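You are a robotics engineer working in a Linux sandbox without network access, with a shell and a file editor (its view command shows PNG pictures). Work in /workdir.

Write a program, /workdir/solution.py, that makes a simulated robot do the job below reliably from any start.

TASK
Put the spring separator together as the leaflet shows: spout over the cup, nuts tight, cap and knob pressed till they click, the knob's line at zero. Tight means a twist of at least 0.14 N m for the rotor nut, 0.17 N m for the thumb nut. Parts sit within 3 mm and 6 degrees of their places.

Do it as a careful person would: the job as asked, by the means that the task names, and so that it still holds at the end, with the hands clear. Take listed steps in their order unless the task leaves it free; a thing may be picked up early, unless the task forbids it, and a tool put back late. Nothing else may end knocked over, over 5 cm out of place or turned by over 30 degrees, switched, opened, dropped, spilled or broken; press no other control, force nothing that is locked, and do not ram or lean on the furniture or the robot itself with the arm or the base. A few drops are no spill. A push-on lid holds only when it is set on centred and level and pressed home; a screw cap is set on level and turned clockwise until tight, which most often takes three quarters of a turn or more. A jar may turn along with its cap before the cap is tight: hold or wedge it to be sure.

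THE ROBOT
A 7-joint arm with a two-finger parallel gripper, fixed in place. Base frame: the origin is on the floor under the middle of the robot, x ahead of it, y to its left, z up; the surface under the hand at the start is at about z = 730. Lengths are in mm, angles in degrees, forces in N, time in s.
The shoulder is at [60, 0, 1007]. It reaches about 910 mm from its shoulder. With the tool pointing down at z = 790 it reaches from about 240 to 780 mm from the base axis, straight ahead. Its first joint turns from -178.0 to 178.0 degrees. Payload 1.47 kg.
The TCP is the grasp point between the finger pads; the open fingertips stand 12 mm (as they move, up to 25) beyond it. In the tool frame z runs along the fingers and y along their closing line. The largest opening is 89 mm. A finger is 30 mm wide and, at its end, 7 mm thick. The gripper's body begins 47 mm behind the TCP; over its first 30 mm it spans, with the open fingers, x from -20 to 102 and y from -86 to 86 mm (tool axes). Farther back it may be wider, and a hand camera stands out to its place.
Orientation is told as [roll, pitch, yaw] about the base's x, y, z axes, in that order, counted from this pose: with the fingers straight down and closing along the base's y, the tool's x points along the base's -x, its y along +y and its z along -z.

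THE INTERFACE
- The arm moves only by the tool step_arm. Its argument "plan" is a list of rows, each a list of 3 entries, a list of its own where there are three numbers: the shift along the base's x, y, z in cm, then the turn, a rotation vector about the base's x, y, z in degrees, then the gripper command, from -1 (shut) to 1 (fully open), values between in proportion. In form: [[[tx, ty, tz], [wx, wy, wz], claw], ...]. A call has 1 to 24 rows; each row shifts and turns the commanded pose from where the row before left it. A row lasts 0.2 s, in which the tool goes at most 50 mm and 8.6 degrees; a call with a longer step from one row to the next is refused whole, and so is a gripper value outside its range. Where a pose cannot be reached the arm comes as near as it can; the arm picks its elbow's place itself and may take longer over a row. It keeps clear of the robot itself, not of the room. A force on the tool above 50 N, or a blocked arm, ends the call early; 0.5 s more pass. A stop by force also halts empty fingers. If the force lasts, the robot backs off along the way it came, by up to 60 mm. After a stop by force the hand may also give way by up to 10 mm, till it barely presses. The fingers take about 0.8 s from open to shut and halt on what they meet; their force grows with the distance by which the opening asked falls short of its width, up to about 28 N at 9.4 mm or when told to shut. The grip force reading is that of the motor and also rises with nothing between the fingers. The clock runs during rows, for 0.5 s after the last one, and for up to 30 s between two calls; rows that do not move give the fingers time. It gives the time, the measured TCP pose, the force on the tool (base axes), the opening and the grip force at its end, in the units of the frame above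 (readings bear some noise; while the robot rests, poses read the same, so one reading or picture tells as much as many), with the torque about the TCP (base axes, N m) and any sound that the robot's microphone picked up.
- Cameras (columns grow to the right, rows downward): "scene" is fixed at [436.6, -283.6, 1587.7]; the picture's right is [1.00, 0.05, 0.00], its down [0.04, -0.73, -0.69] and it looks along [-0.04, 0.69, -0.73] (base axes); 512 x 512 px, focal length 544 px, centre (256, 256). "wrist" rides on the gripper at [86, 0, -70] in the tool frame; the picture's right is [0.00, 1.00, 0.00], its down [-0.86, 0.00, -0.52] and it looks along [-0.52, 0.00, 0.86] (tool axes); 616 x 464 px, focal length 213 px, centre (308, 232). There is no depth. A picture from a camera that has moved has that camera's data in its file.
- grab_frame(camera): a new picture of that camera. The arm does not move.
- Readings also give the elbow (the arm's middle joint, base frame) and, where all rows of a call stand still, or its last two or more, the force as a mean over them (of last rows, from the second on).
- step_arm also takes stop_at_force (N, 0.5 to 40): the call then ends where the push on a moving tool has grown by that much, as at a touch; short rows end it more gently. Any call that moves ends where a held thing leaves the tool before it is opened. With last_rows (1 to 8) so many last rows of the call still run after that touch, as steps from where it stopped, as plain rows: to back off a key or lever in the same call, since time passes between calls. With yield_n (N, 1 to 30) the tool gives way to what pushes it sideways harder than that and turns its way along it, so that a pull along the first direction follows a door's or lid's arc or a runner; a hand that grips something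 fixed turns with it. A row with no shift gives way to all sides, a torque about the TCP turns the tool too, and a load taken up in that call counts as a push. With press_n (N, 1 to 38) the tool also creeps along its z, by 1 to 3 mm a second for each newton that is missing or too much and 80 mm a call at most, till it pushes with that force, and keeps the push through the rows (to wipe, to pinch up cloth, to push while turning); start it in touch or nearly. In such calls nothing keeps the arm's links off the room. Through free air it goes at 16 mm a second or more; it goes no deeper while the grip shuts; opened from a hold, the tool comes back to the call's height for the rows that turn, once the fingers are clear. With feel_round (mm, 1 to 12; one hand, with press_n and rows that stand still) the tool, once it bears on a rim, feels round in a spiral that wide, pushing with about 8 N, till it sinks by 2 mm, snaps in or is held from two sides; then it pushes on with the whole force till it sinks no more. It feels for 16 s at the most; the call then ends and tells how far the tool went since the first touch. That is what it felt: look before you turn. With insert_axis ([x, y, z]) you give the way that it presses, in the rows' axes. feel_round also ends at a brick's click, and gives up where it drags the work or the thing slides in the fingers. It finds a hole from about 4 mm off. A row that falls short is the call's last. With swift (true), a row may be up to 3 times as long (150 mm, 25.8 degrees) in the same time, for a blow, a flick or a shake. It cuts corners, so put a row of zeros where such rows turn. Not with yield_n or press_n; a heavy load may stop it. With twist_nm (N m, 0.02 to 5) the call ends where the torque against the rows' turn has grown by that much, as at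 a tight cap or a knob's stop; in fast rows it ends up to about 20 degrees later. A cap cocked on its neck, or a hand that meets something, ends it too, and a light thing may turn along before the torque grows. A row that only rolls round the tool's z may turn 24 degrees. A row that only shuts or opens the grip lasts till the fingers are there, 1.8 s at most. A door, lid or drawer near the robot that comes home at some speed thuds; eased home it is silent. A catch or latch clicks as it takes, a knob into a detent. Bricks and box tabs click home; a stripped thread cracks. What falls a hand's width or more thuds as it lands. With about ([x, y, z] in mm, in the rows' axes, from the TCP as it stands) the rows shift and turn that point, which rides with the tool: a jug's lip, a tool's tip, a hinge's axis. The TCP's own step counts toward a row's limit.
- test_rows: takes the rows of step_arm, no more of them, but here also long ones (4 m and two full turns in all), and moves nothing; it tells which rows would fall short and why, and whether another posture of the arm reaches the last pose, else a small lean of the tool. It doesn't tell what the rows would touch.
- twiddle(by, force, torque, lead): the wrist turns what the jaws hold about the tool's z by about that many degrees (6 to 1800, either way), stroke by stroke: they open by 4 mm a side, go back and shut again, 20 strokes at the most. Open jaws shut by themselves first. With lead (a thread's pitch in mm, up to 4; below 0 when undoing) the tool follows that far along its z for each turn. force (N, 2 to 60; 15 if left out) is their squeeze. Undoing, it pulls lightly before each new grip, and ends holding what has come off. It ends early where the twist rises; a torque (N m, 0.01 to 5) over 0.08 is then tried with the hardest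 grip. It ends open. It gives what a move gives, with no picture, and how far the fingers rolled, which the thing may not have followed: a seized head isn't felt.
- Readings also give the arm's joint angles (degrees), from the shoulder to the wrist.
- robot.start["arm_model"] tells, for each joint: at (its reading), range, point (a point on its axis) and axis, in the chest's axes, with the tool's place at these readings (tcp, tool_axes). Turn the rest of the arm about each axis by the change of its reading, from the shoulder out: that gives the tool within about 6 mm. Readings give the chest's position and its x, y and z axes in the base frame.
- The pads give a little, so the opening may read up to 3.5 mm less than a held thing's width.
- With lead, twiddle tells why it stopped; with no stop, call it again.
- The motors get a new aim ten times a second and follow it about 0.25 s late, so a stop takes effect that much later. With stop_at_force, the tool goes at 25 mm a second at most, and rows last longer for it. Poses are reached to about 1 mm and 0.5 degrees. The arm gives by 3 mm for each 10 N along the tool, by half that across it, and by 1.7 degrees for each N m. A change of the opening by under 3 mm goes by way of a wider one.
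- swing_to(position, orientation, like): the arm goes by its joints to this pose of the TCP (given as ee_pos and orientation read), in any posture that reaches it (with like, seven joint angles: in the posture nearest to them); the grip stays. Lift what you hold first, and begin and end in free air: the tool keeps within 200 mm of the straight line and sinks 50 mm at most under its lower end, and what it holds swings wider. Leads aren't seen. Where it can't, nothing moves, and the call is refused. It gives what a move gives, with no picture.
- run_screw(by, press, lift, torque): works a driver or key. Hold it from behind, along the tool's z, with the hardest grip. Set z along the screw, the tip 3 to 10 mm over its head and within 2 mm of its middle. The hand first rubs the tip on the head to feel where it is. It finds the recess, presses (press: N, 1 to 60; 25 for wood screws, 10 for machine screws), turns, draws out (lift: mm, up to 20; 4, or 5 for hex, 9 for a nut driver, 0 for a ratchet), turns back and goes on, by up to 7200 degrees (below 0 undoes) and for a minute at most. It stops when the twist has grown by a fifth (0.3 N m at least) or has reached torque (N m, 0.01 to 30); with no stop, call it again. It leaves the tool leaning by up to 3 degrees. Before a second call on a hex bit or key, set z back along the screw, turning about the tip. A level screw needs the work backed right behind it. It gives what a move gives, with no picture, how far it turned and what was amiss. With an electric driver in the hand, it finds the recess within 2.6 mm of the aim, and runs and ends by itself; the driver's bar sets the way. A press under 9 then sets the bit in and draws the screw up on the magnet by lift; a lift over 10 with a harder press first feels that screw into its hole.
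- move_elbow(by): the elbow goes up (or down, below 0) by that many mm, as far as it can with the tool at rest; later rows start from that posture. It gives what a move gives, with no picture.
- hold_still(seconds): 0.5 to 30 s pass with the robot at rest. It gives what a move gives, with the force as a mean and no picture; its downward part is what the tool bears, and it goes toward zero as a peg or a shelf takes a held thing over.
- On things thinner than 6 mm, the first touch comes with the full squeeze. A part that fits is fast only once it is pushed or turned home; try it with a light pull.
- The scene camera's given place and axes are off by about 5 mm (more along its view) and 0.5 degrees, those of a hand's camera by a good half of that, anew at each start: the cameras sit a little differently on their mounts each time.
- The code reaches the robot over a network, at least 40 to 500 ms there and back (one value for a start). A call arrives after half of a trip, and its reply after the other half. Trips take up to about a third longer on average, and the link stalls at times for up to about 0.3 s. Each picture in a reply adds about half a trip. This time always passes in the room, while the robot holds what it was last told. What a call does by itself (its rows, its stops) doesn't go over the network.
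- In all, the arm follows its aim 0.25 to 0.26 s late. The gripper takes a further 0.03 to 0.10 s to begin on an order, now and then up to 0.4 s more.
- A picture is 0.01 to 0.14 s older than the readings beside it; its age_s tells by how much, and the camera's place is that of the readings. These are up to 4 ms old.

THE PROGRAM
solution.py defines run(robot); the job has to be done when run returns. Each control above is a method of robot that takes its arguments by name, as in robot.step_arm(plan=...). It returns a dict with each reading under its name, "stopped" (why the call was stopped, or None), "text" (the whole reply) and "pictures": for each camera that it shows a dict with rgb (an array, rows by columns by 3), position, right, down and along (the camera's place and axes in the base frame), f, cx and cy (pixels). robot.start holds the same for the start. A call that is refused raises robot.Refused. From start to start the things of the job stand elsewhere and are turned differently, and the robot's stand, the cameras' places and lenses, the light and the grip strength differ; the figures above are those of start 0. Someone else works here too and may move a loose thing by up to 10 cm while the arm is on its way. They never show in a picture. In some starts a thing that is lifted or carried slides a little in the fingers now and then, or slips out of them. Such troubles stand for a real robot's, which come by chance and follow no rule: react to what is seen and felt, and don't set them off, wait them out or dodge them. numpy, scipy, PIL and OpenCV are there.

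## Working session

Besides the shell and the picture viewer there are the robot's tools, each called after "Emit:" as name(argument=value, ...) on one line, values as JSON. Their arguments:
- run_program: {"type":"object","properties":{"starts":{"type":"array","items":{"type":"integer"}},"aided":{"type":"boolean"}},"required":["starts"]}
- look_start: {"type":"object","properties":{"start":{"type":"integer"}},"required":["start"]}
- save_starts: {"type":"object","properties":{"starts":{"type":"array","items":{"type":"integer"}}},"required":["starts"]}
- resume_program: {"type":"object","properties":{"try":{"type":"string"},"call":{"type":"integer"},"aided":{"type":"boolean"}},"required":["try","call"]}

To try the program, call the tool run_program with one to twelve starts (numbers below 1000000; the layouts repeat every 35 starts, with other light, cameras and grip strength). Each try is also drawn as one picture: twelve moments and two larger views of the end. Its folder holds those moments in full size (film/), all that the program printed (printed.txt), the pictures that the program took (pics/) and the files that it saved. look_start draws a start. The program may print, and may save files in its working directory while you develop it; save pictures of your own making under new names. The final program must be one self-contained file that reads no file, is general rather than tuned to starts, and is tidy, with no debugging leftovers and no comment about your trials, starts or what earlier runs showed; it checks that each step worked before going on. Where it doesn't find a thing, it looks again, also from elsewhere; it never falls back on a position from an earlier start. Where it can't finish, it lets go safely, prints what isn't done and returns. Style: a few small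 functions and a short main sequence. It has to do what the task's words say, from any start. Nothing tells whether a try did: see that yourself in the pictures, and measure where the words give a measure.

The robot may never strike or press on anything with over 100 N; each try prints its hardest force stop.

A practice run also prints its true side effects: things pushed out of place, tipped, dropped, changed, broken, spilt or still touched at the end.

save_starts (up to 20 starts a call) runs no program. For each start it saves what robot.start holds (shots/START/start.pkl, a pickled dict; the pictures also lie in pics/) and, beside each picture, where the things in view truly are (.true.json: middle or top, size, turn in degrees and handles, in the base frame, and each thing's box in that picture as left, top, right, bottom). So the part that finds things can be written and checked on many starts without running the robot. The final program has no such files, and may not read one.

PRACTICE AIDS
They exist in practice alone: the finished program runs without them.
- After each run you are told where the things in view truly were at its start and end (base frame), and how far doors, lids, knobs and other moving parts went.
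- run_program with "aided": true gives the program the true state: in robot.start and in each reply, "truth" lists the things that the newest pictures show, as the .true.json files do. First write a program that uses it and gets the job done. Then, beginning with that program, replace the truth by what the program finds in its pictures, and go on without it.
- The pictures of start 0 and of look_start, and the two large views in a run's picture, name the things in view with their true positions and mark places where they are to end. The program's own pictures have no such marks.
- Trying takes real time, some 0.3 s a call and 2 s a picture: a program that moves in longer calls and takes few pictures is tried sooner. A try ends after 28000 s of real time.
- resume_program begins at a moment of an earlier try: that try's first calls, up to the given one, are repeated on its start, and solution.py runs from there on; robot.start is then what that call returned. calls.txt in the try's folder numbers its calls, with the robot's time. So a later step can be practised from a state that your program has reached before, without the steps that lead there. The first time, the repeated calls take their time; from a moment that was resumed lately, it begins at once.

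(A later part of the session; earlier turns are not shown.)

Emit:
run_program(starts=[0], aided=true)

```text
start 0: the program ran to its end; ended at 93 s after 51 calls; force stops 1, the hardest at 50 N; side effects: none; picture: runs/004_start0/film.png
truly, at the start (base frame, mm): spacer ring middle [138.0, 445.0, 735.0], turned -168.0 degrees; rotor middle [237.0, 615.0, 743.0], turned -148.0 degrees; rotor paddle middle [323.0, 230.0, 749.0], turned 50.0 degrees; rotor paddle middle [347.0, 209.0, 749.0], turned 50.0 degrees; rotor paddle middle [372.0, 188.0, 749.0], turned 50.0 degrees; rotor paddle middle [396.0, 168.0, 749.0], turned 50.0 degrees; liner ring middle [92.0, 677.0, 750.0], turned 150.0 degrees; catch cup middle [393.0, 306.0, 750.0], turned 94.0 degrees; separator drum middle [188.0, 799.0, 774.0], turned -128.0 degrees; drum lid middle [661.0, 378.0, 744.0], turned 177.0 degrees; hopper middle [584.0, 257.0, 756.0], turned -43.0 degrees; rotor nut middle [31.0, 562.0, 741.0], turned -153.0 degrees; thumb nut middle [487.0, 368.0, 738.0], turned 100.0 degrees; thumb nut middle [507.0, 425.0, 738.0], turned 177.0 degrees; hopper cap middle [483.0, 217.0, 742.0], turned 30.0 degrees; speed knob middle [529.0, 318.0, 738.0], turned -46.0 degrees
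truly, at the end (base frame, mm): rotor middle [237.0, 615.0, 743.0], turned -148.0 degrees; rotor paddle middle [347.0, 209.0, 749.0], turned 50.0 degrees; rotor paddle middle [372.0, 188.0, 749.0], turned 50.0 degrees; rotor paddle middle [396.0, 168.0, 749.0], turned 50.0 degrees; liner ring middle [94.0, 674.0, 750.0], turned 150.0 degrees; catch cup middle [393.0, 306.0, 750.0], turned 94.0 degrees; separator drum middle [187.0, 796.0, 774.0], turned -128.0 degrees; drum lid middle [661.0, 378.0, 744.0], turned 177.0 degrees; hopper middle [584.0, 257.0, 756.0], turned -43.0 degrees; rotor nut middle [31.0, 562.0, 741.0], turned -153.0 degrees; thumb nut middle [487.0, 368.0, 738.0], turned 100.0 degrees; thumb nut middle [507.0, 425.0, 738.0], turned 177.0 degrees; hopper cap middle [484.0, 217.0, 742.0], turned 29.0 degrees; speed knob middle [529.0, 318.0, 738.0], turned -46.0 degrees; paddle rest middle [360.0, 199.0, 736.0], turned -40.0 degrees; separator base middle [378.0, 498.0, 808.0], turned -45.0 degrees
 -14.1, 165.2, -13.7, 39.4, -168.7] None [] 62.2
pad 34
[360. 200. 783.] [ 0.   0.  29.1] -> [324.5, 156.3, 769.7] [-0.2, -11.1, 29.6] [49.1, -7.6, -24.8, 170.3, -22.7, 6.0, -163.0] None [] 63.8
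[360. 200. 900.] [ 0.   0.  29.1] -> [323.9, 157.1, 886.6] [-0.2, -11.2, 29.6] [49.6, -37.1, -21.0, 165.0, -20.2, 40.6, -164.0] None [] 65.5
[483. 217. 900.] [ 0.   0.  24.2] -> [447.9, 174.3, 887.2] [-0.3, -11.0, 24.9] [55.3, -10.1, -31.3, 143.9, -9.5, 34.0, -173.6] None [] 67.3
cap 37
[483. 217. 774.] [ 0.   0.  24.2] -> [447.3, 175.5, 761.2] [-0.4, -11.3, 25.0] [151.5, -19.1, -134.2, 144.5, -49.0, 15.8, -143.9] None [] 69.7
[483. 217. 900.] [ 0.   0.  24.2] -> [447.6, 174.5, 886.9] [-0.3, -11.1, 24.9] [91.5, -21.4, -67.2, 142.6, -32.6, 38.9, -156.6] None [] 71.5
[584. 257. 900.] [ 0.   0.  23.8] -> [548.1, 213.9, 887.3] [-0.4, -11.3, 24.4] [140.6, -24.7, -112.7, 120.0, -34.7, 43.1, -156.5] None [] 73.1
hopper 40
[584. 257. 802.] [ 0.   0.  23.8] -> [548.7, 214.2, 788.8] [-0.3, -11.0, 24.4] [153.5, -34.6, -129.1, 121.1, -49.5, 33.5, -146.5] None [] 74.7
[584. 257. 900.] [ 0.   0.  23.8] -> [549.2, 213.6, 886.6] [-0.3, -11.0, 24.4] [141.2, -24.9, -113.4, 119.6, -34.3, 43.4, -157.0] None [] 76.3
[529. 318. 900.] [ 0.  0. 31.] -> [493.9, 275.3, 886.7] [-0.2, -11.0, 31.6] [143.4, -22.1, -107.8, 124.2, -33.1, 41.9, -155.6] None [] 78.0
knob 43
[529. 318. 767.] [ 0.  0. 31.] -> [493.5, 274.9, 753.7] [-0.3, -11.0, 31.5] [159.4, -39.6, -128.3, 123.8, -61.8, 32.4, -136.2] None [] 79.8
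[529. 318. 900.] [ 0.  0. 31.] -> [494.2, 274.8, 887.7] [-0.2, -11.0, 31.6] [140.2, -27.5, -103.2, 123.4, -40.1, 45.1, -151.1] None [] 81.6
[661. 378. 900.] [ 0.   0.  29.8] -> [625.4, 335.3, 886.8] [-0.3, -11.2, 30.7] [167.8, -51.4, -117.3, 85.5, -52.6, 62.2, -152.0] None [] 83.4
lid 46
[661. 378. 779.] [ 0.   0.  29.8] -> [626.3, 335.1, 766.4] [-0.3, -11.3, 30.7] [169.3, -62.9, -122.4, 87.4, -65.0, 53.5, -146.0] None [] 85.2
[661. 378. 900.] [ 0.   0.  29.8] -> [624.7, 336.1, 887.5] [-0.3, -11.3, 30.7] [166.4, -53.7, -113.8, 85.3, -56.1, 64.2, -150.6] None [] 87.0
[487. 368. 900.] [ 0.   0.  37.1] -> [450.7, 324.4, 886.7] [-0.2, -11.1, 37.8] [142.9, -39.7, -94.8, 123.1, -54.0, 53.5, -141.2] None [] 89.0
tn 49
[487. 368. 766.] [ 0.   0.  37.1] -> [450.5, 324.2, 753.4] [-0.1, -11.1, 37.8] [158.0, -47.8, -118.0, 124.0, -72.4, 40.8, -129.8] None [] 90.9
[487. 368. 900.] [ 0.   0.  37.1] -> [451.8, 324.5, 888.2] [-0.1, -11.1, 37.8] [143.0, -38.8, -95.2, 123.0, -52.9, 53.0, -141.9] None [] 92.7
```

```bash
cd /workdir/runs/004_start0; ls . pics film | head -40; head -c 5500 printed.txt; head -20 calls.txt
```

```text
.:
calls.txt
film
film.png
log.pkl
pics
printed.txt
solution.py

film:
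00_0s.png
01_5s.png
02_17s.png
03_24s.png
04_35s.png
05_41s.png
06_53s.png
07_59s.png
08_72s.png
09_78s.png
10_89s.png
11_93s.png

pics:
000_scene.json
000_scene.png
000_wrist.json
000_wrist.png
[ 390.  526. 1000.] [ 0.  0. 46.] -> [389.6, 524.9, 999.9] [0.0, 0.3, 45.9] [56.3, 30.5, 2.2, 69.9, -1.0, 79.8, -167.5] None [] 2.2
time_s: 2.2
ee_pos: [389.6, 524.9, 999.9]
orientation: [0.0, 0.3, 45.9]
contact_force: [0.0, -0.1, -0.2]
mean force: [0.29, 0.05, -0.08]
wrist_torque: [-0.03, -0.01, 0.0]
finger_gap: 88.8
grasp_force: 0.0
joint angles: [56.3, 30.5, 2.2, 69.9, -1.0, 79.8, -167.5]
elbow: [165.6, 163.5, 1233.4]
joints allow a turn about the tool's z of: [360.0, -10.0]
chest position: [-0.0, 0.1, 1007.0]
chest axes: [[1.0, 0.0, 0.0], [0.0, 1.0, 0.0], [0.0, 0.0, 1.0]]
dict_keys(['stopped', 'text', 'time_s', 'ee_pos', 'orientation', 'contact_force', 'mean force', 'wrist_torque', 'finger_gap', 'grasp_force', 'joint angles', 'elbow', "joints allow a turn about the tool's z of", 'chest position', 'chest axes', 'truth', 'pictures'])
[559.4 543.1 900. ] [  0. -20.  46.] -> [559.5, 541.6, 898.1] [0.0, -20.0, 45.9] [43.6, 43.4, 5.7, 72.7, -6.2, 44.2, -175.3] None [] 4.2
[580.3 564.7 950. ] [  0. -10.  46.] -> [575.4, 557.7, 934.3] [0.2, -12.8, 46.0] [44.4, 65.2, 12.9, 25.5, -12.4, 77.1, -176.1] None [] 5.4
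[480.3 619.5 900. ] [  0. -20.  46.] -> [473.3, 612.1, 885.1] [0.0, -22.8, 45.8] [41.1, 45.5, 22.9, 75.3, -29.8, 41.8, -152.5] None [] 7.3
[501.1 641.1 950. ] [  0. -10.  46.] -> [492.8, 631.5, 930.3] [0.2, -14.1, 45.9] [51.8, 68.1, 23.6, 22.2, -25.2, 77.6, -165.1] None [] 8.4
[401.2 695.9 900. ] [  0. -20.  46.] -> [392.4, 686.6, 880.1] [0.3, -24.1, 46.0] [51.5, 51.8, 23.9, 65.6, -36.0, 46.1, -141.9] None [] 10.4
[422.  717.5 950. ] [  0. -10.  46.] -> [406.0, 699.5, 913.0] [-0.2, -17.5, 45.9] [60.5, 69.5, 23.9, 23.7, -29.8, 72.7, -154.8] None [] 11.7
[ 390.  526. 1000.] [ 0.  0. 46.] -> [374.4, 508.8, 962.1] [0.0, -7.3, 46.0] [6.7, 39.8, 70.6, 91.8, -43.0, 70.5, -141.9] None [] 14.4
[390. 526. 930.] [ 0.  0. 46.] -> [373.7, 508.4, 891.9] [0.1, -7.3, 46.0] [7.8, 43.4, 65.9, 97.7, -47.6, 62.4, -138.7] None [] 15.8
[410.8 547.6 930. ] [-0. 31. 46.] -> [392.4, 525.9, 891.3] [0.2, 19.7, 45.7] [46.5, 67.4, 40.3, 28.0, -30.0, 109.1, -160.3] None [] 17.5
[348.3 482.8 900. ] [-0. 31. 46.] -> [329.5, 459.8, 860.6] [-0.1, 19.7, 45.7] [22.7, 44.6, 49.4, 85.0, -25.1, 83.8, -150.3] None [] 19.2
[320.5 454.1 830. ] [ 0.  0. 46.] -> [302.9, 431.5, 790.4] [0.2, -11.1, 45.9] [12.4, 24.9, 47.2, 130.0, -44.9, 28.3, -131.7] None [] 21.1
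[352.9 422.8 790. ] [ 0.  0. 46.] -> [328.5, 407.1, 760.1] [1.5, -12.0, 46.8] [10.7, 28.2, 41.8, 131.6, -51.4, 21.8, -132.5] None [] 22.5
[285.8 418.1 800. ] [  0. -20.  46.] -> [267.6, 394.7, 760.4] [0.3, -31.0, 45.8] [29.4, 18.1, 27.7, 139.5, -119.6, 13.9, -55.2] None [] 24.1
[285.8 418.1 950. ] [ 0.  0. 46.] -> [267.4, 395.3, 911.0] [0.0, -11.3, 46.1] [29.9, -8.6, 33.2, 138.0, 2.2, 38.3, -164.4] None [] 26.3
[{'name': 'spacer ring', 'centre': [138.0, 445.0, 735.0], 'size': [27.0, 27.0, 10.0], 'yaw': -168.0, 'tilt': 0, 'foot_top_z': [730.0, 740.0]}, {'name': 'rotor', 'centre': [237.0, 615.0, 743.0], 'size': [88.0, 88.0, 26.0], 'yaw': -148.0, 'tilt': 0, 'foot_top_z': [730.0, 756.0]}]
[138. 445. 900.] [ 0.   0.  72.8] -> [118.5, 423.1, 861.5] [0.3, -11.1, 72.5] [42.3, -6.4, 40.8, 145.1, 4.9, 28.9, -173.3] None [] 28.1
spacer 16
[138. 445. 760.] [ 0.   0.  72.8] -> [119.8, 425.0, 748.3] [-0.8, -11.6, 72.6] [51.6, 17.5, 24.9, 143.8, -44.9, 12.1, -134.5] stopped in row 5: the force on the tool passed its limit at 50 N (the readings are from after the stop); the commanded pose is now the measured one [] 30.0
[138. 445. 900.] [ 0.   0.  72.8] -> [119.4, 423.9, 887.6] [-0.2, -11.3, 72.6] [45.1, -10.3, 37.9, 143.5, 7.3, 33.8, -175.2] None [] 31.8
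[ 31. 562. 900.] [ 0.   0.  86.8] -> [12.5, 540.4, 887.2] [-0.3, -10.9, 86.6] [53.8, 16.6, 43.8, 118.4, -20.9, 40.4, -156.4] None [] 33.6
nut 19
[ 31. 562. 772.] [ 0.   0.  86.8] -> [11.8, 539.3, 759.0] [-0.3, -10.9, 86.6] [63.5, 32.2, 31.0, 119.9, -40.6, 26.1, -141.7] None [] 35.4
[ 31. 562. 900.] [ 0.   0.  86.8] -> [11.8, 539.8, 887.3] [-0.3, -10.9, 86.6] [53.3, 16.7, 44.4, 118.4, -21.1, 40.4, -156.1] None [] 37.2
[ 92. 677. 900.] [ 0.   0.  82.3] -> [72.5, 655.6, 886.8] [-0.1, -11.2, 82.1] [61.4, 37.9, 36.4, 87.9, -29.6, 52.0, -155.7] None [] 39.0
liner 22
[ 92. 677. 790.] [ 0.   0.  82.3] -> [73.0, 655.5, 777.9] [-0.1, -11.2, 82.1] [65.2, 46.8, 29.7, 90.7, -35.1, 40.0, -151.7] None [] 41.4
[ 92. 677. 900.] [ 0.   0.  82.3] -> [72.2, 655.3, 887.5] [-0.1, -11.2, 82.1] [61.7, 37.7, 36.1, 87.9, -29.2, 52.0, -155.9] None [] 43.8
[188. 799. 900.] [ 0.   0.  76.8] -> [152.8, 755.4, 886.5] [-0.3, -11.2, 77.6] [79.0, 73.6, 29.5, 18.7, -30.6, 79.1, -169.3] None [] 45.5
drum 25
[188. 799. 838.] [ 0.   0.  76.8] -> [152.4, 755.9, 825.0] [-0.4, -11.2, 77.6] [72.9, 69.1, 30.0, 39.6, -32.2, 65.3, -164.4] None [] 46.9
[188. 799. 900.] [ 0.   0.  76.8] -> [152.4, 755.6, 887.3] [-0.3, -11.3, 77.6] [76.2, 69.2, 29.8, 27.9, -30.5, 75.3, -167.4] None [] 48.5
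[237. 615. 900.] [ 0.   0.  68.9] -> [201.7, 571.9, 887.4] [-0.2, -11.0, 69.6] [37.0, 27.1, 44.6, 106.5, -28.7, 45.6, -154.2] None [] 50.9
rotor 28
[237. 615. 776.] [ 0.   0.  68.9] -> [202.3, 572.4, 762.5] [-0.1, -11.0, 69.6] [44.2, 39.9, 34.1, 108.1, -42.2, 32.6, -144.9] None [] 52.7
[237. 615. 900.] [ 0.   0.  68.9] -> [201.7, 571.9, 887.5] [-0.1, -11.0, 69.6] [37.3, 26.9, 44.1, 106.5, -28.3, 45.6, -154.5] None [] 54.5
[393. 306. 900.] [ 0.   0.  37.9] -> [356.4, 263.7, 888.0] [-0.2, -11.0, 38.7] [42.0, -14.3, -0.1, 149.4, -1.6, 34.0, -175.5] None [] 57.4
cup 31
[393. 306. 790.] [ 0.   0.  37.9] -> [356.71 2.2 s step_arm
2 4.2 s step_arm
3 5.4 s step_arm
4 7.3 s step_arm
5 8.4 s step_arm
6 10.4 s step_arm
7 11.7 s step_arm
8 14.4 s step_arm
9 15.8 s step_arm
10 17.5 s step_arm
11 19.2 s step_arm
12 21.1 s step_arm
13 22.5 s step_arm
14 24.1 s step_arm
15 26.3 s step_arm
16 28.1 s step_arm
17 30.0 s step_arm
18 31.8 s step_arm
19 33.6 s step_arm
20 35.4 s step_arm
```

View /workdir/runs/004_start0/film.png

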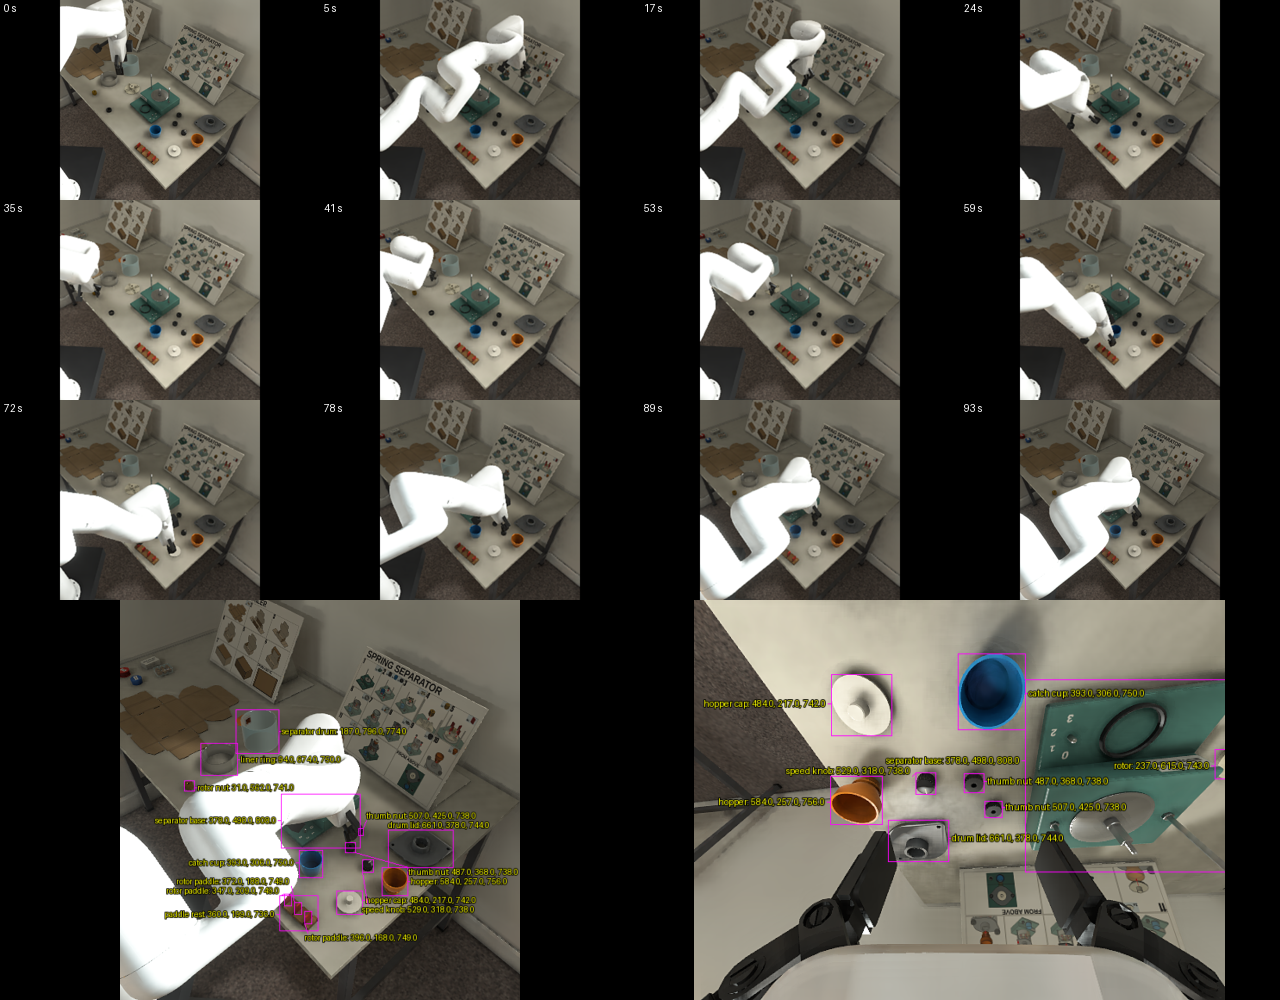

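```bash
cd /workdir
cat > dev/lib0.py <<'E'
import numpy as np, pickle
from scipy.spatial.transform import Rotation as Rot
R0=np.diag([-1.,1,-1]); Z=np.array([0,0,1.])
def yaw(a,pitch=0): return Rot.from_euler('z',a,degrees=True)*Rot.from_euler('y',pitch,degrees=True)
def az(p): return np.degrees(np.arctan2(p[1],p[0]-60))
class A:
    def __init__(s,robot):
        s.robot=robot; s.r=robot.start; s.g=1.0; s.log=[]
    @property
    def p(s): return np.array(s.r['ee_pos'],float)
    @property
    def R(s): return Rot.from_euler('xyz',s.r['orientation'],degrees=True)
    def go(s,p,R=None,g=None,spin=None,**kw):
        if g is not None: s.g=g
        if R is None: R=s.R
        p=np.array(p,float); p0=s.p; Ra=s.R
        y0=Ra.as_euler('ZYX',degrees=True); y1=R.as_euler('ZYX',degrees=True)
        a0=az(p0)-180-s.r['joint angles'][6]; y0[0]=a0+(y0[0]-a0+180)%360-180
        a1=az(p)-180; y1[0]=a1+(y1[0]-a1+180)%360-180
        n=max(1,int(np.ceil(max(np.linalg.norm(p-p0)/40,np.linalg.norm(y1-y0)/8))))
        Rs=[Rot.from_euler('ZYX',y0+(y1-y0)*k/n,degrees=True) for k in range(n+1)]
        rows=[[list((p-p0)/n/10),list((Rs[k+1]*Rs[k].inv()).as_rotvec(degrees=True)),s.g] for k in range(n)]+[[[0,0,0],[0,0,0],s.g]]
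        while rows:
            s.r=s.robot.step_arm(plan=rows[:24],**kw); rows=rows[24:]
            if s.r['stopped']: print('STOP',s.r['stopped']); break
        e=np.linalg.norm(s.p-p)
        if e>3: print('short',p.round(0),s.p,s.r['joint angles'])
        return s.r
    def shot(s,tag='',cam='wrist'):
        r=s.robot.grab_frame(camera=cam); r=dict(r); r['tag']=tag; s.log.append(r); return r
    def save(s): pickle.dump(s.log,open('log.pkl','wb'))
E
cat > dev/explore2.py <<'E'
def run(robot):
    m=A(robot)
    a=45
    u=np.array([np.cos(np.radians(a)),np.sin(np.radians(a)),0]); v=np.array([-u[1],u[0],0])
    B=np.array([390,526,0.])
    m.go(B+Z*980,yaw(20)); m.shot('b')
    for s,y in ((-120,25),(0,35),(110,40)):
        m.go(B+u*125+v*s+Z*850+Z*70,yaw(y,-20)); m.shot('leaf')
        m.go(B+u*170+v*s+Z*940,yaw(y,-40)); m.shot('leaf')
    m.go(B+Z*960,yaw(0))
    for y in (0,-45,-90,-135,-180,-225,-270):
        m.go(B+Z*920,yaw(y)); m.shot('base')
    K=B-u*105-v*45
    m.go(K+Z*920,yaw(-225))
    m.go(K+Z*920,yaw(-45))
    m.go(K+Z*780,yaw(-45)); m.shot('knobseat')
    m.go(K+Z*780,yaw(20)); m.shot('knobseat')
    m.go(B-u*130+Z*800,yaw(20,-20)); m.shot('front')
    m.go(B-u*130+Z*920,yaw(20))
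    for n,c,h in [('spacer',(138,445),740),('nut',(31,562),752),('liner',(92,677),770),('drum',(170,720),830),('rotor',(237,615),756),('cup',(393,306),770),('pad',(360,200),763),('cap',(483,217),754),('hopper',(584,257),782),('knob',(529,318),747),('lid',(661,378),759),('tn',(487,368),746)]:
        y=az(c)-30
        m.go([*c,h+60 if n=='drum' else 880],yaw(y,-10 if n=='drum' else 0)); m.shot(n)
        m.go([*c,h+18],yaw(y,-10 if n=='drum' else 0)); m.shot(n)
        if n!='drum':
            d=np.array([np.cos(np.radians(y)),np.sin(np.radians(y)),0])
            m.go(np.array([*c,h+35])+d*10,yaw(y,-30)); m.shot(n)
        m.go([*c,890],yaw(y,-10 if n=='drum' else 0))
    m.save()
E
cat dev/lib0.py dev/explore2.py > solution.py
```

```text
(no output)
```

Emit:
run_program(starts=[0], aided=true)

```text
start 0: the program ran to its end; ended at 126 s after 120 calls; force stops 0; side effects: none; picture: runs/005_start0/film.png
truly, at the start (base frame, mm): spacer ring middle [138.0, 445.0, 735.0], turned -168.0 degrees; rotor middle [237.0, 615.0, 743.0], turned -148.0 degrees; rotor paddle middle [323.0, 230.0, 749.0], turned 50.0 degrees; rotor paddle middle [347.0, 209.0, 749.0], turned 50.0 degrees; rotor paddle middle [372.0, 188.0, 749.0], turned 50.0 degrees; rotor paddle middle [396.0, 168.0, 749.0], turned 50.0 degrees; liner ring middle [92.0, 677.0, 750.0], turned 150.0 degrees; catch cup middle [393.0, 306.0, 750.0], turned 94.0 degrees; separator drum middle [188.0, 799.0, 774.0], turned -128.0 degrees; drum lid middle [661.0, 378.0, 744.0], turned 177.0 degrees; hopper middle [584.0, 257.0, 756.0], turned -43.0 degrees; rotor nut middle [31.0, 562.0, 741.0], turned -153.0 degrees; thumb nut middle [487.0, 368.0, 738.0], turned 100.0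 degrees; thumb nut middle [507.0, 425.0, 738.0], turned 177.0 degrees; hopper cap middle [483.0, 217.0, 742.0], turned 30.0 degrees; speed knob middle [529.0, 318.0, 738.0], turned -46.0 degrees
truly, at the end (base frame, mm): spacer ring middle [138.0, 445.0, 735.0], turned -168.0 degrees; rotor middle [237.0, 615.0, 743.0], turned -148.0 degrees; rotor paddle middle [323.0, 230.0, 749.0], turned 50.0 degrees; rotor paddle middle [347.0, 209.0, 749.0], turned 50.0 degrees; rotor paddle middle [372.0, 188.0, 749.0], turned 50.0 degrees; rotor paddle middle [396.0, 168.0, 749.0], turned 50.0 degrees; liner ring middle [92.0, 677.0, 750.0], turned 150.0 degrees; catch cup middle [393.0, 306.0, 750.0], turned 94.0 degrees; separator drum middle [188.0, 799.0, 774.0], turned -128.0 degrees; drum lid middle [661.0, 378.0, 744.0], turned 177.0 degrees; hopper middle [587.0, 256.0, 756.0], turned -45.0 degrees; rotor nut middle [31.0, 562.0, 741.0], turned -153.0 degrees; thumb nut middle [487.0, 368.0, 738.0], turned 100.0 degrees; thumb nut middle [507.0, 425.0, 738.0], turned 177.0 degrees; hopper cap middle [483.0, 217.0, 742.0], turned 30.0 degrees; speed knob middle [529.0, 318.0, 738.0], turned -46.0 degrees
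short [348. 420. 780.] [351.1 424.4 788.3] [84.1, 26.0, -29.4, 119.1, 20.3, 38.0, -93.7]
short [348. 420. 780.] [345. 416. 772.] [72.2, 25.4, -16.6, 119.6, 9.6, 37.2, -150.3]
short [661. 378. 880.] [613.2 356.1 883.6] [175.1, -72.9, -94.4, 66.0, -72.7, 92.9, -122.0]
short [661. 378. 777.] [615.7 356.  881.1] [175.2, -74.7, -92.3, 65.3, -75.2, 94.1, -122.0]
short [661. 378. 890.] [667.8 375.7 839.5] [175.3, -84.4, -87.8, 69.3, -99.5, 86.7, -117.3]
short [487. 368. 880.] [484.5 370.8 880.2] [164.9, -82.9, -78.6, 95.9, -81.8, 100.5, -108.3]
```

```bash
cd /workdir; python3 -c "
import pickle,glob
l=pickle.load(open(sorted(glob.glob('runs/*/log.pkl'))[-1],'rb'))
print([(i,x['tag']) for i,x in enumerate(l)]); print(l[0]['text']); print([t for t in l[0]['truth'] if 'base' in t['name'] or 'rest' in t['name']]); print(set(t['name'] for x in l for t in x['truth']))"
```

```text
[(0, 'b'), (1, 'leaf'), (2, 'leaf'), (3, 'leaf'), (4, 'leaf'), (5, 'leaf'), (6, 'leaf'), (7, 'base'), (8, 'base'), (9, 'base'), (10, 'base'), (11, 'base'), (12, 'base'), (13, 'base'), (14, 'knobseat'), (15, 'knobseat'), (16, 'front'), (17, 'spacer'), (18, 'spacer'), (19, 'spacer'), (20, 'nut'), (21, 'nut'), (22, 'nut'), (23, 'liner'), (24, 'liner'), (25, 'liner'), (26, 'drum'), (27, 'drum'), (28, 'rotor'), (29, 'rotor'), (30, 'rotor'), (31, 'cup'), (32, 'cup'), (33, 'cup'), (34, 'pad'), (35, 'pad'), (36, 'pad'), (37, 'cap'), (38, 'cap'), (39, 'cap'), (40, 'hopper'), (41, 'hopper'), (42, 'hopper'), (43, 'knob'), (44, 'knob'), (45, 'knob'), (46, 'lid'), (47, 'lid'), (48, 'lid'), (49, 'tn'), (50, 'tn'), (51, 'tn')]
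taken
[]
{'hopper', 'rotor nut', 'liner ring', 'spacer ring', 'catch cup', 'separator drum', 'drum lid', 'hopper cap', 'speed knob', 'thumb nut', 'rotor paddle', 'rotor'}
```

```bash
cd /workdir; cat > dev/vw.py <<'E'
import pickle,cv2,numpy as np,glob
def load(run):
    return pickle.load(open(glob.glob(f'/workdir/runs/{run}*/log.pkl')[0],'rb'))
def pic(x): return list(x['pictures'].values())[0]
def sheet(ims,name,cols=3):
    ims=list(ims)
    h=max(i.shape[0] for i in ims); w=max(i.shape[1] for i in ims)
    ims=[cv2.copyMakeBorder(i if i.ndim==3 else cv2.cvtColor(i,cv2.COLOR_GRAY2RGB),0,h-i.shape[0],0,w-i.shape[1],0) for i in ims]
    while len(ims)%cols: ims.append(np.zeros_like(ims[0]))
    cv2.imwrite(f'/workdir/v/{name}.png',np.vstack([np.hstack(ims[k:k+cols]) for k in range(0,len(ims),cols)])[...,::-1])
def crop(im,u,v,r,s=3):
    im=cv2.copyMakeBorder(im,r,r,r,r,0); u=int(u);v=int(v)
    return cv2.resize(im[v:v+2*r,u:u+2*r],None,fx=s,fy=s,interpolation=cv2.INTER_CUBIC)
def proj(p,X):
    d=np.asarray(X,float)-p['position']; z=d@p['along']
    return np.stack([p['cx']+p['f']*(d@p['right'])/z,p['cy']+p['f']*(d@p['down'])/z],-1)
E
cd dev; python3 -c "
from vw import *
l=load('005')
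sheet([pic(x)['rgb'][::-1,::-1] for x in l[1:7]],'a')
sheet([pic(x)['rgb'] for x in l[7:10]+l[14:17]],'b')
"
```

```text
(no output)
```

View /workdir/v/a.png

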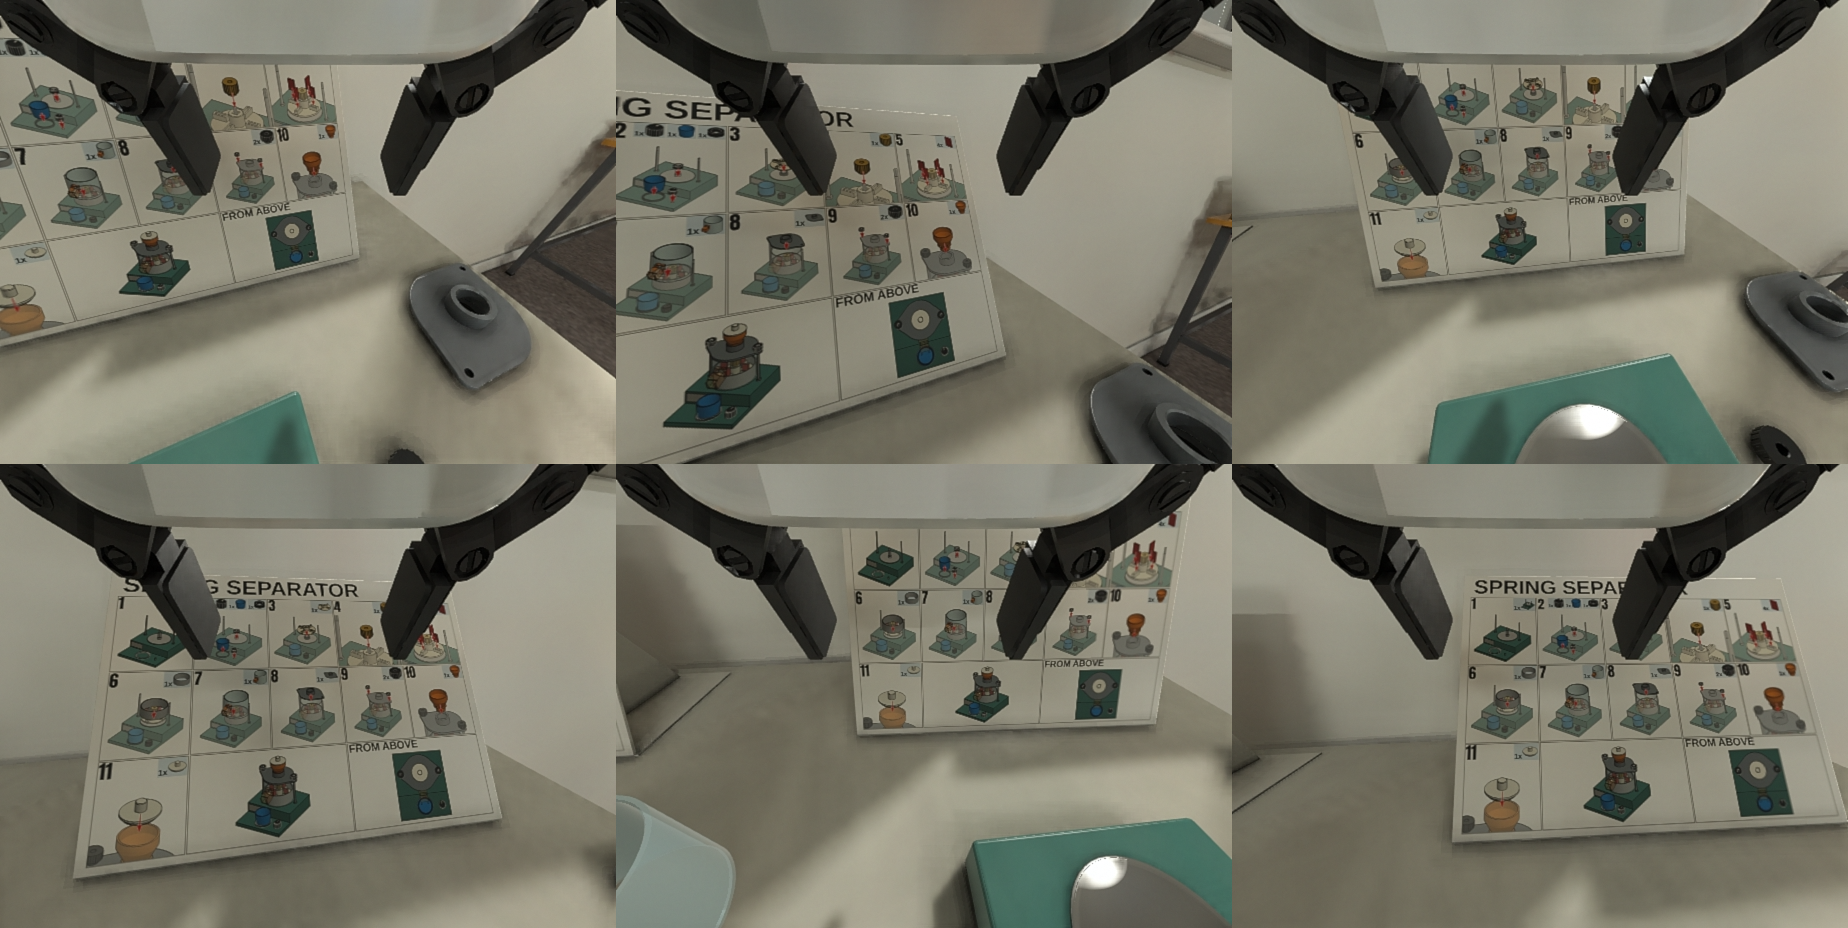

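View /workdir/v/b.png

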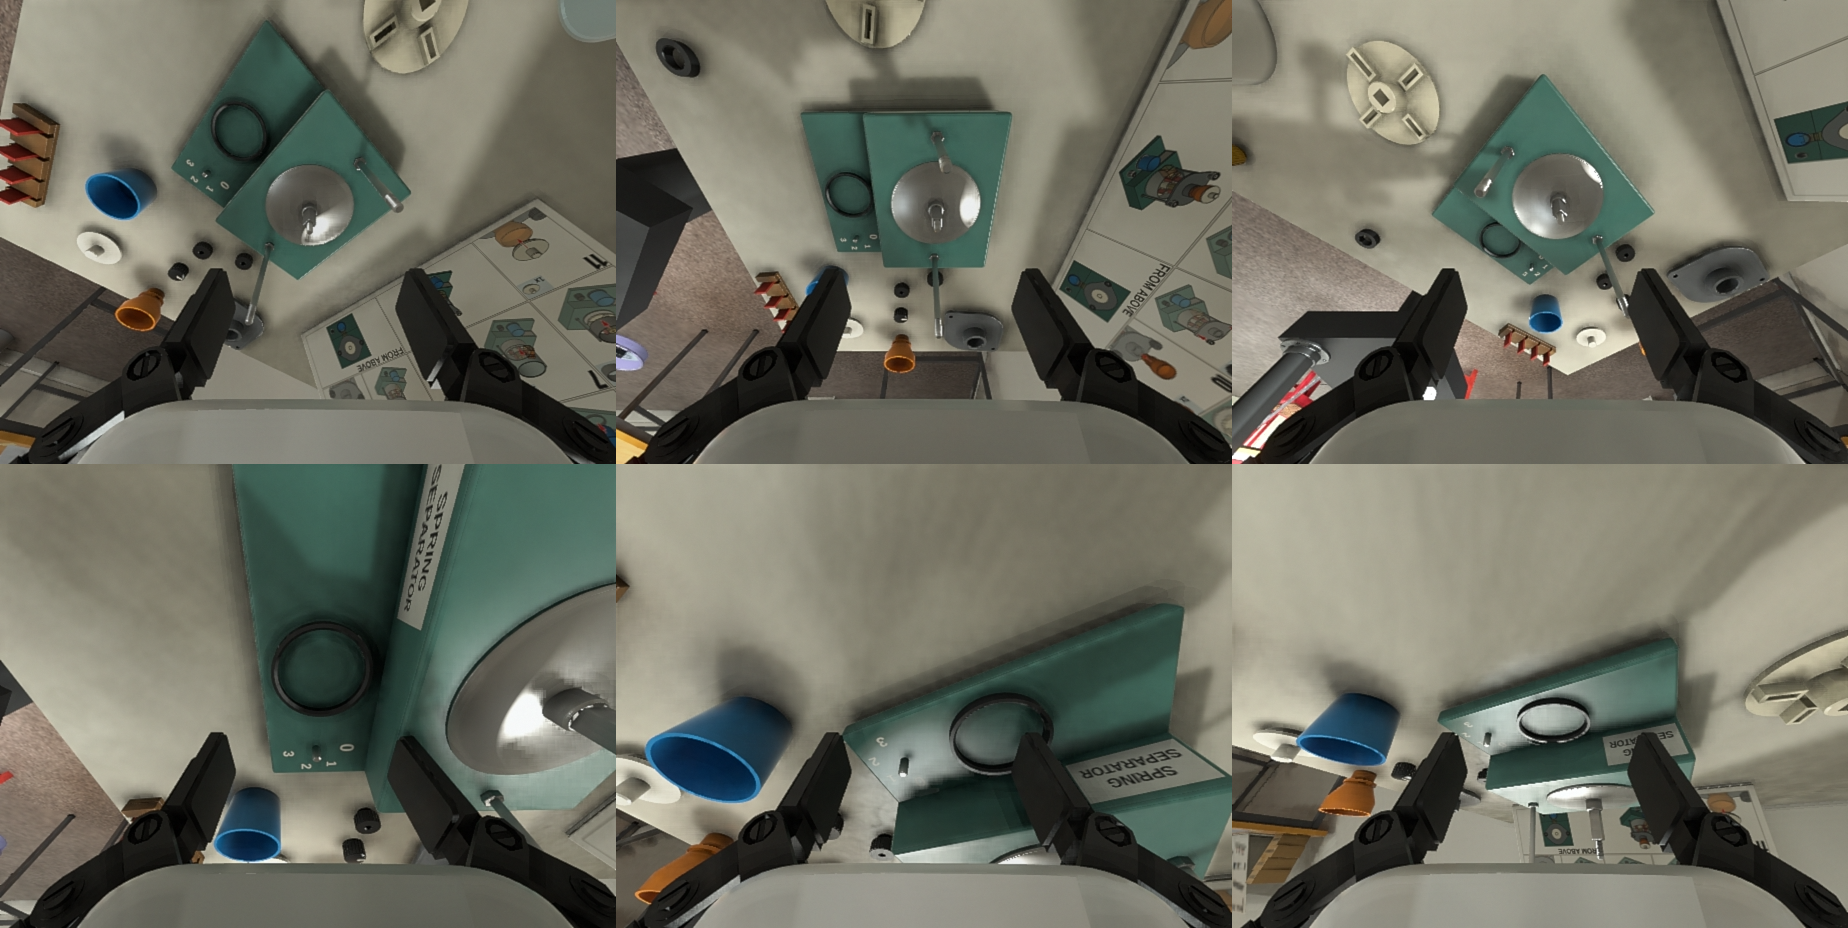

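```bash
cd /workdir/dev; python3 -c "
from vw import *
l=load('005')
T={t['name']:t for t in l[0]['truth']}
import json
T={t['name']:t for t in json.load(open('../shots/0/pics/000_scene.true.json'))['things']}
names={'spacer':'spacer ring','nut':'rotor nut','liner':'liner ring','drum':'separator drum','rotor':'rotor','cup':'catch cup','cap':'hopper cap','hopper':'hopper','knob':'speed knob','lid':'drum lid'}
def c(i,r):
    x=l[i];p=pic(x)
    X={'pad':[360,200,750],'tn':[487,368,738]}.get(x['tag']) or T[names[x['tag']]]['centre']
    u,v=proj(p,X); return crop(p['rgb'],u,v,r,180/r)
sheet([c(18,45),c(19,45),c(21,45),c(22,45),c(44,45),c(45,45),c(50,45),c(51,45),c(38,72),c(39,72),c(41,90),c(42,90),c(29,90),c(30,90),c(32,90),c(35,120),c(36,120),c(34,90),c(46,90),c(48,120)],'a',5)
sheet([pic(l[i])['rgb'] for i in (23,24,25,26,27,20)],'b')
"
```

```text
(no output)
```

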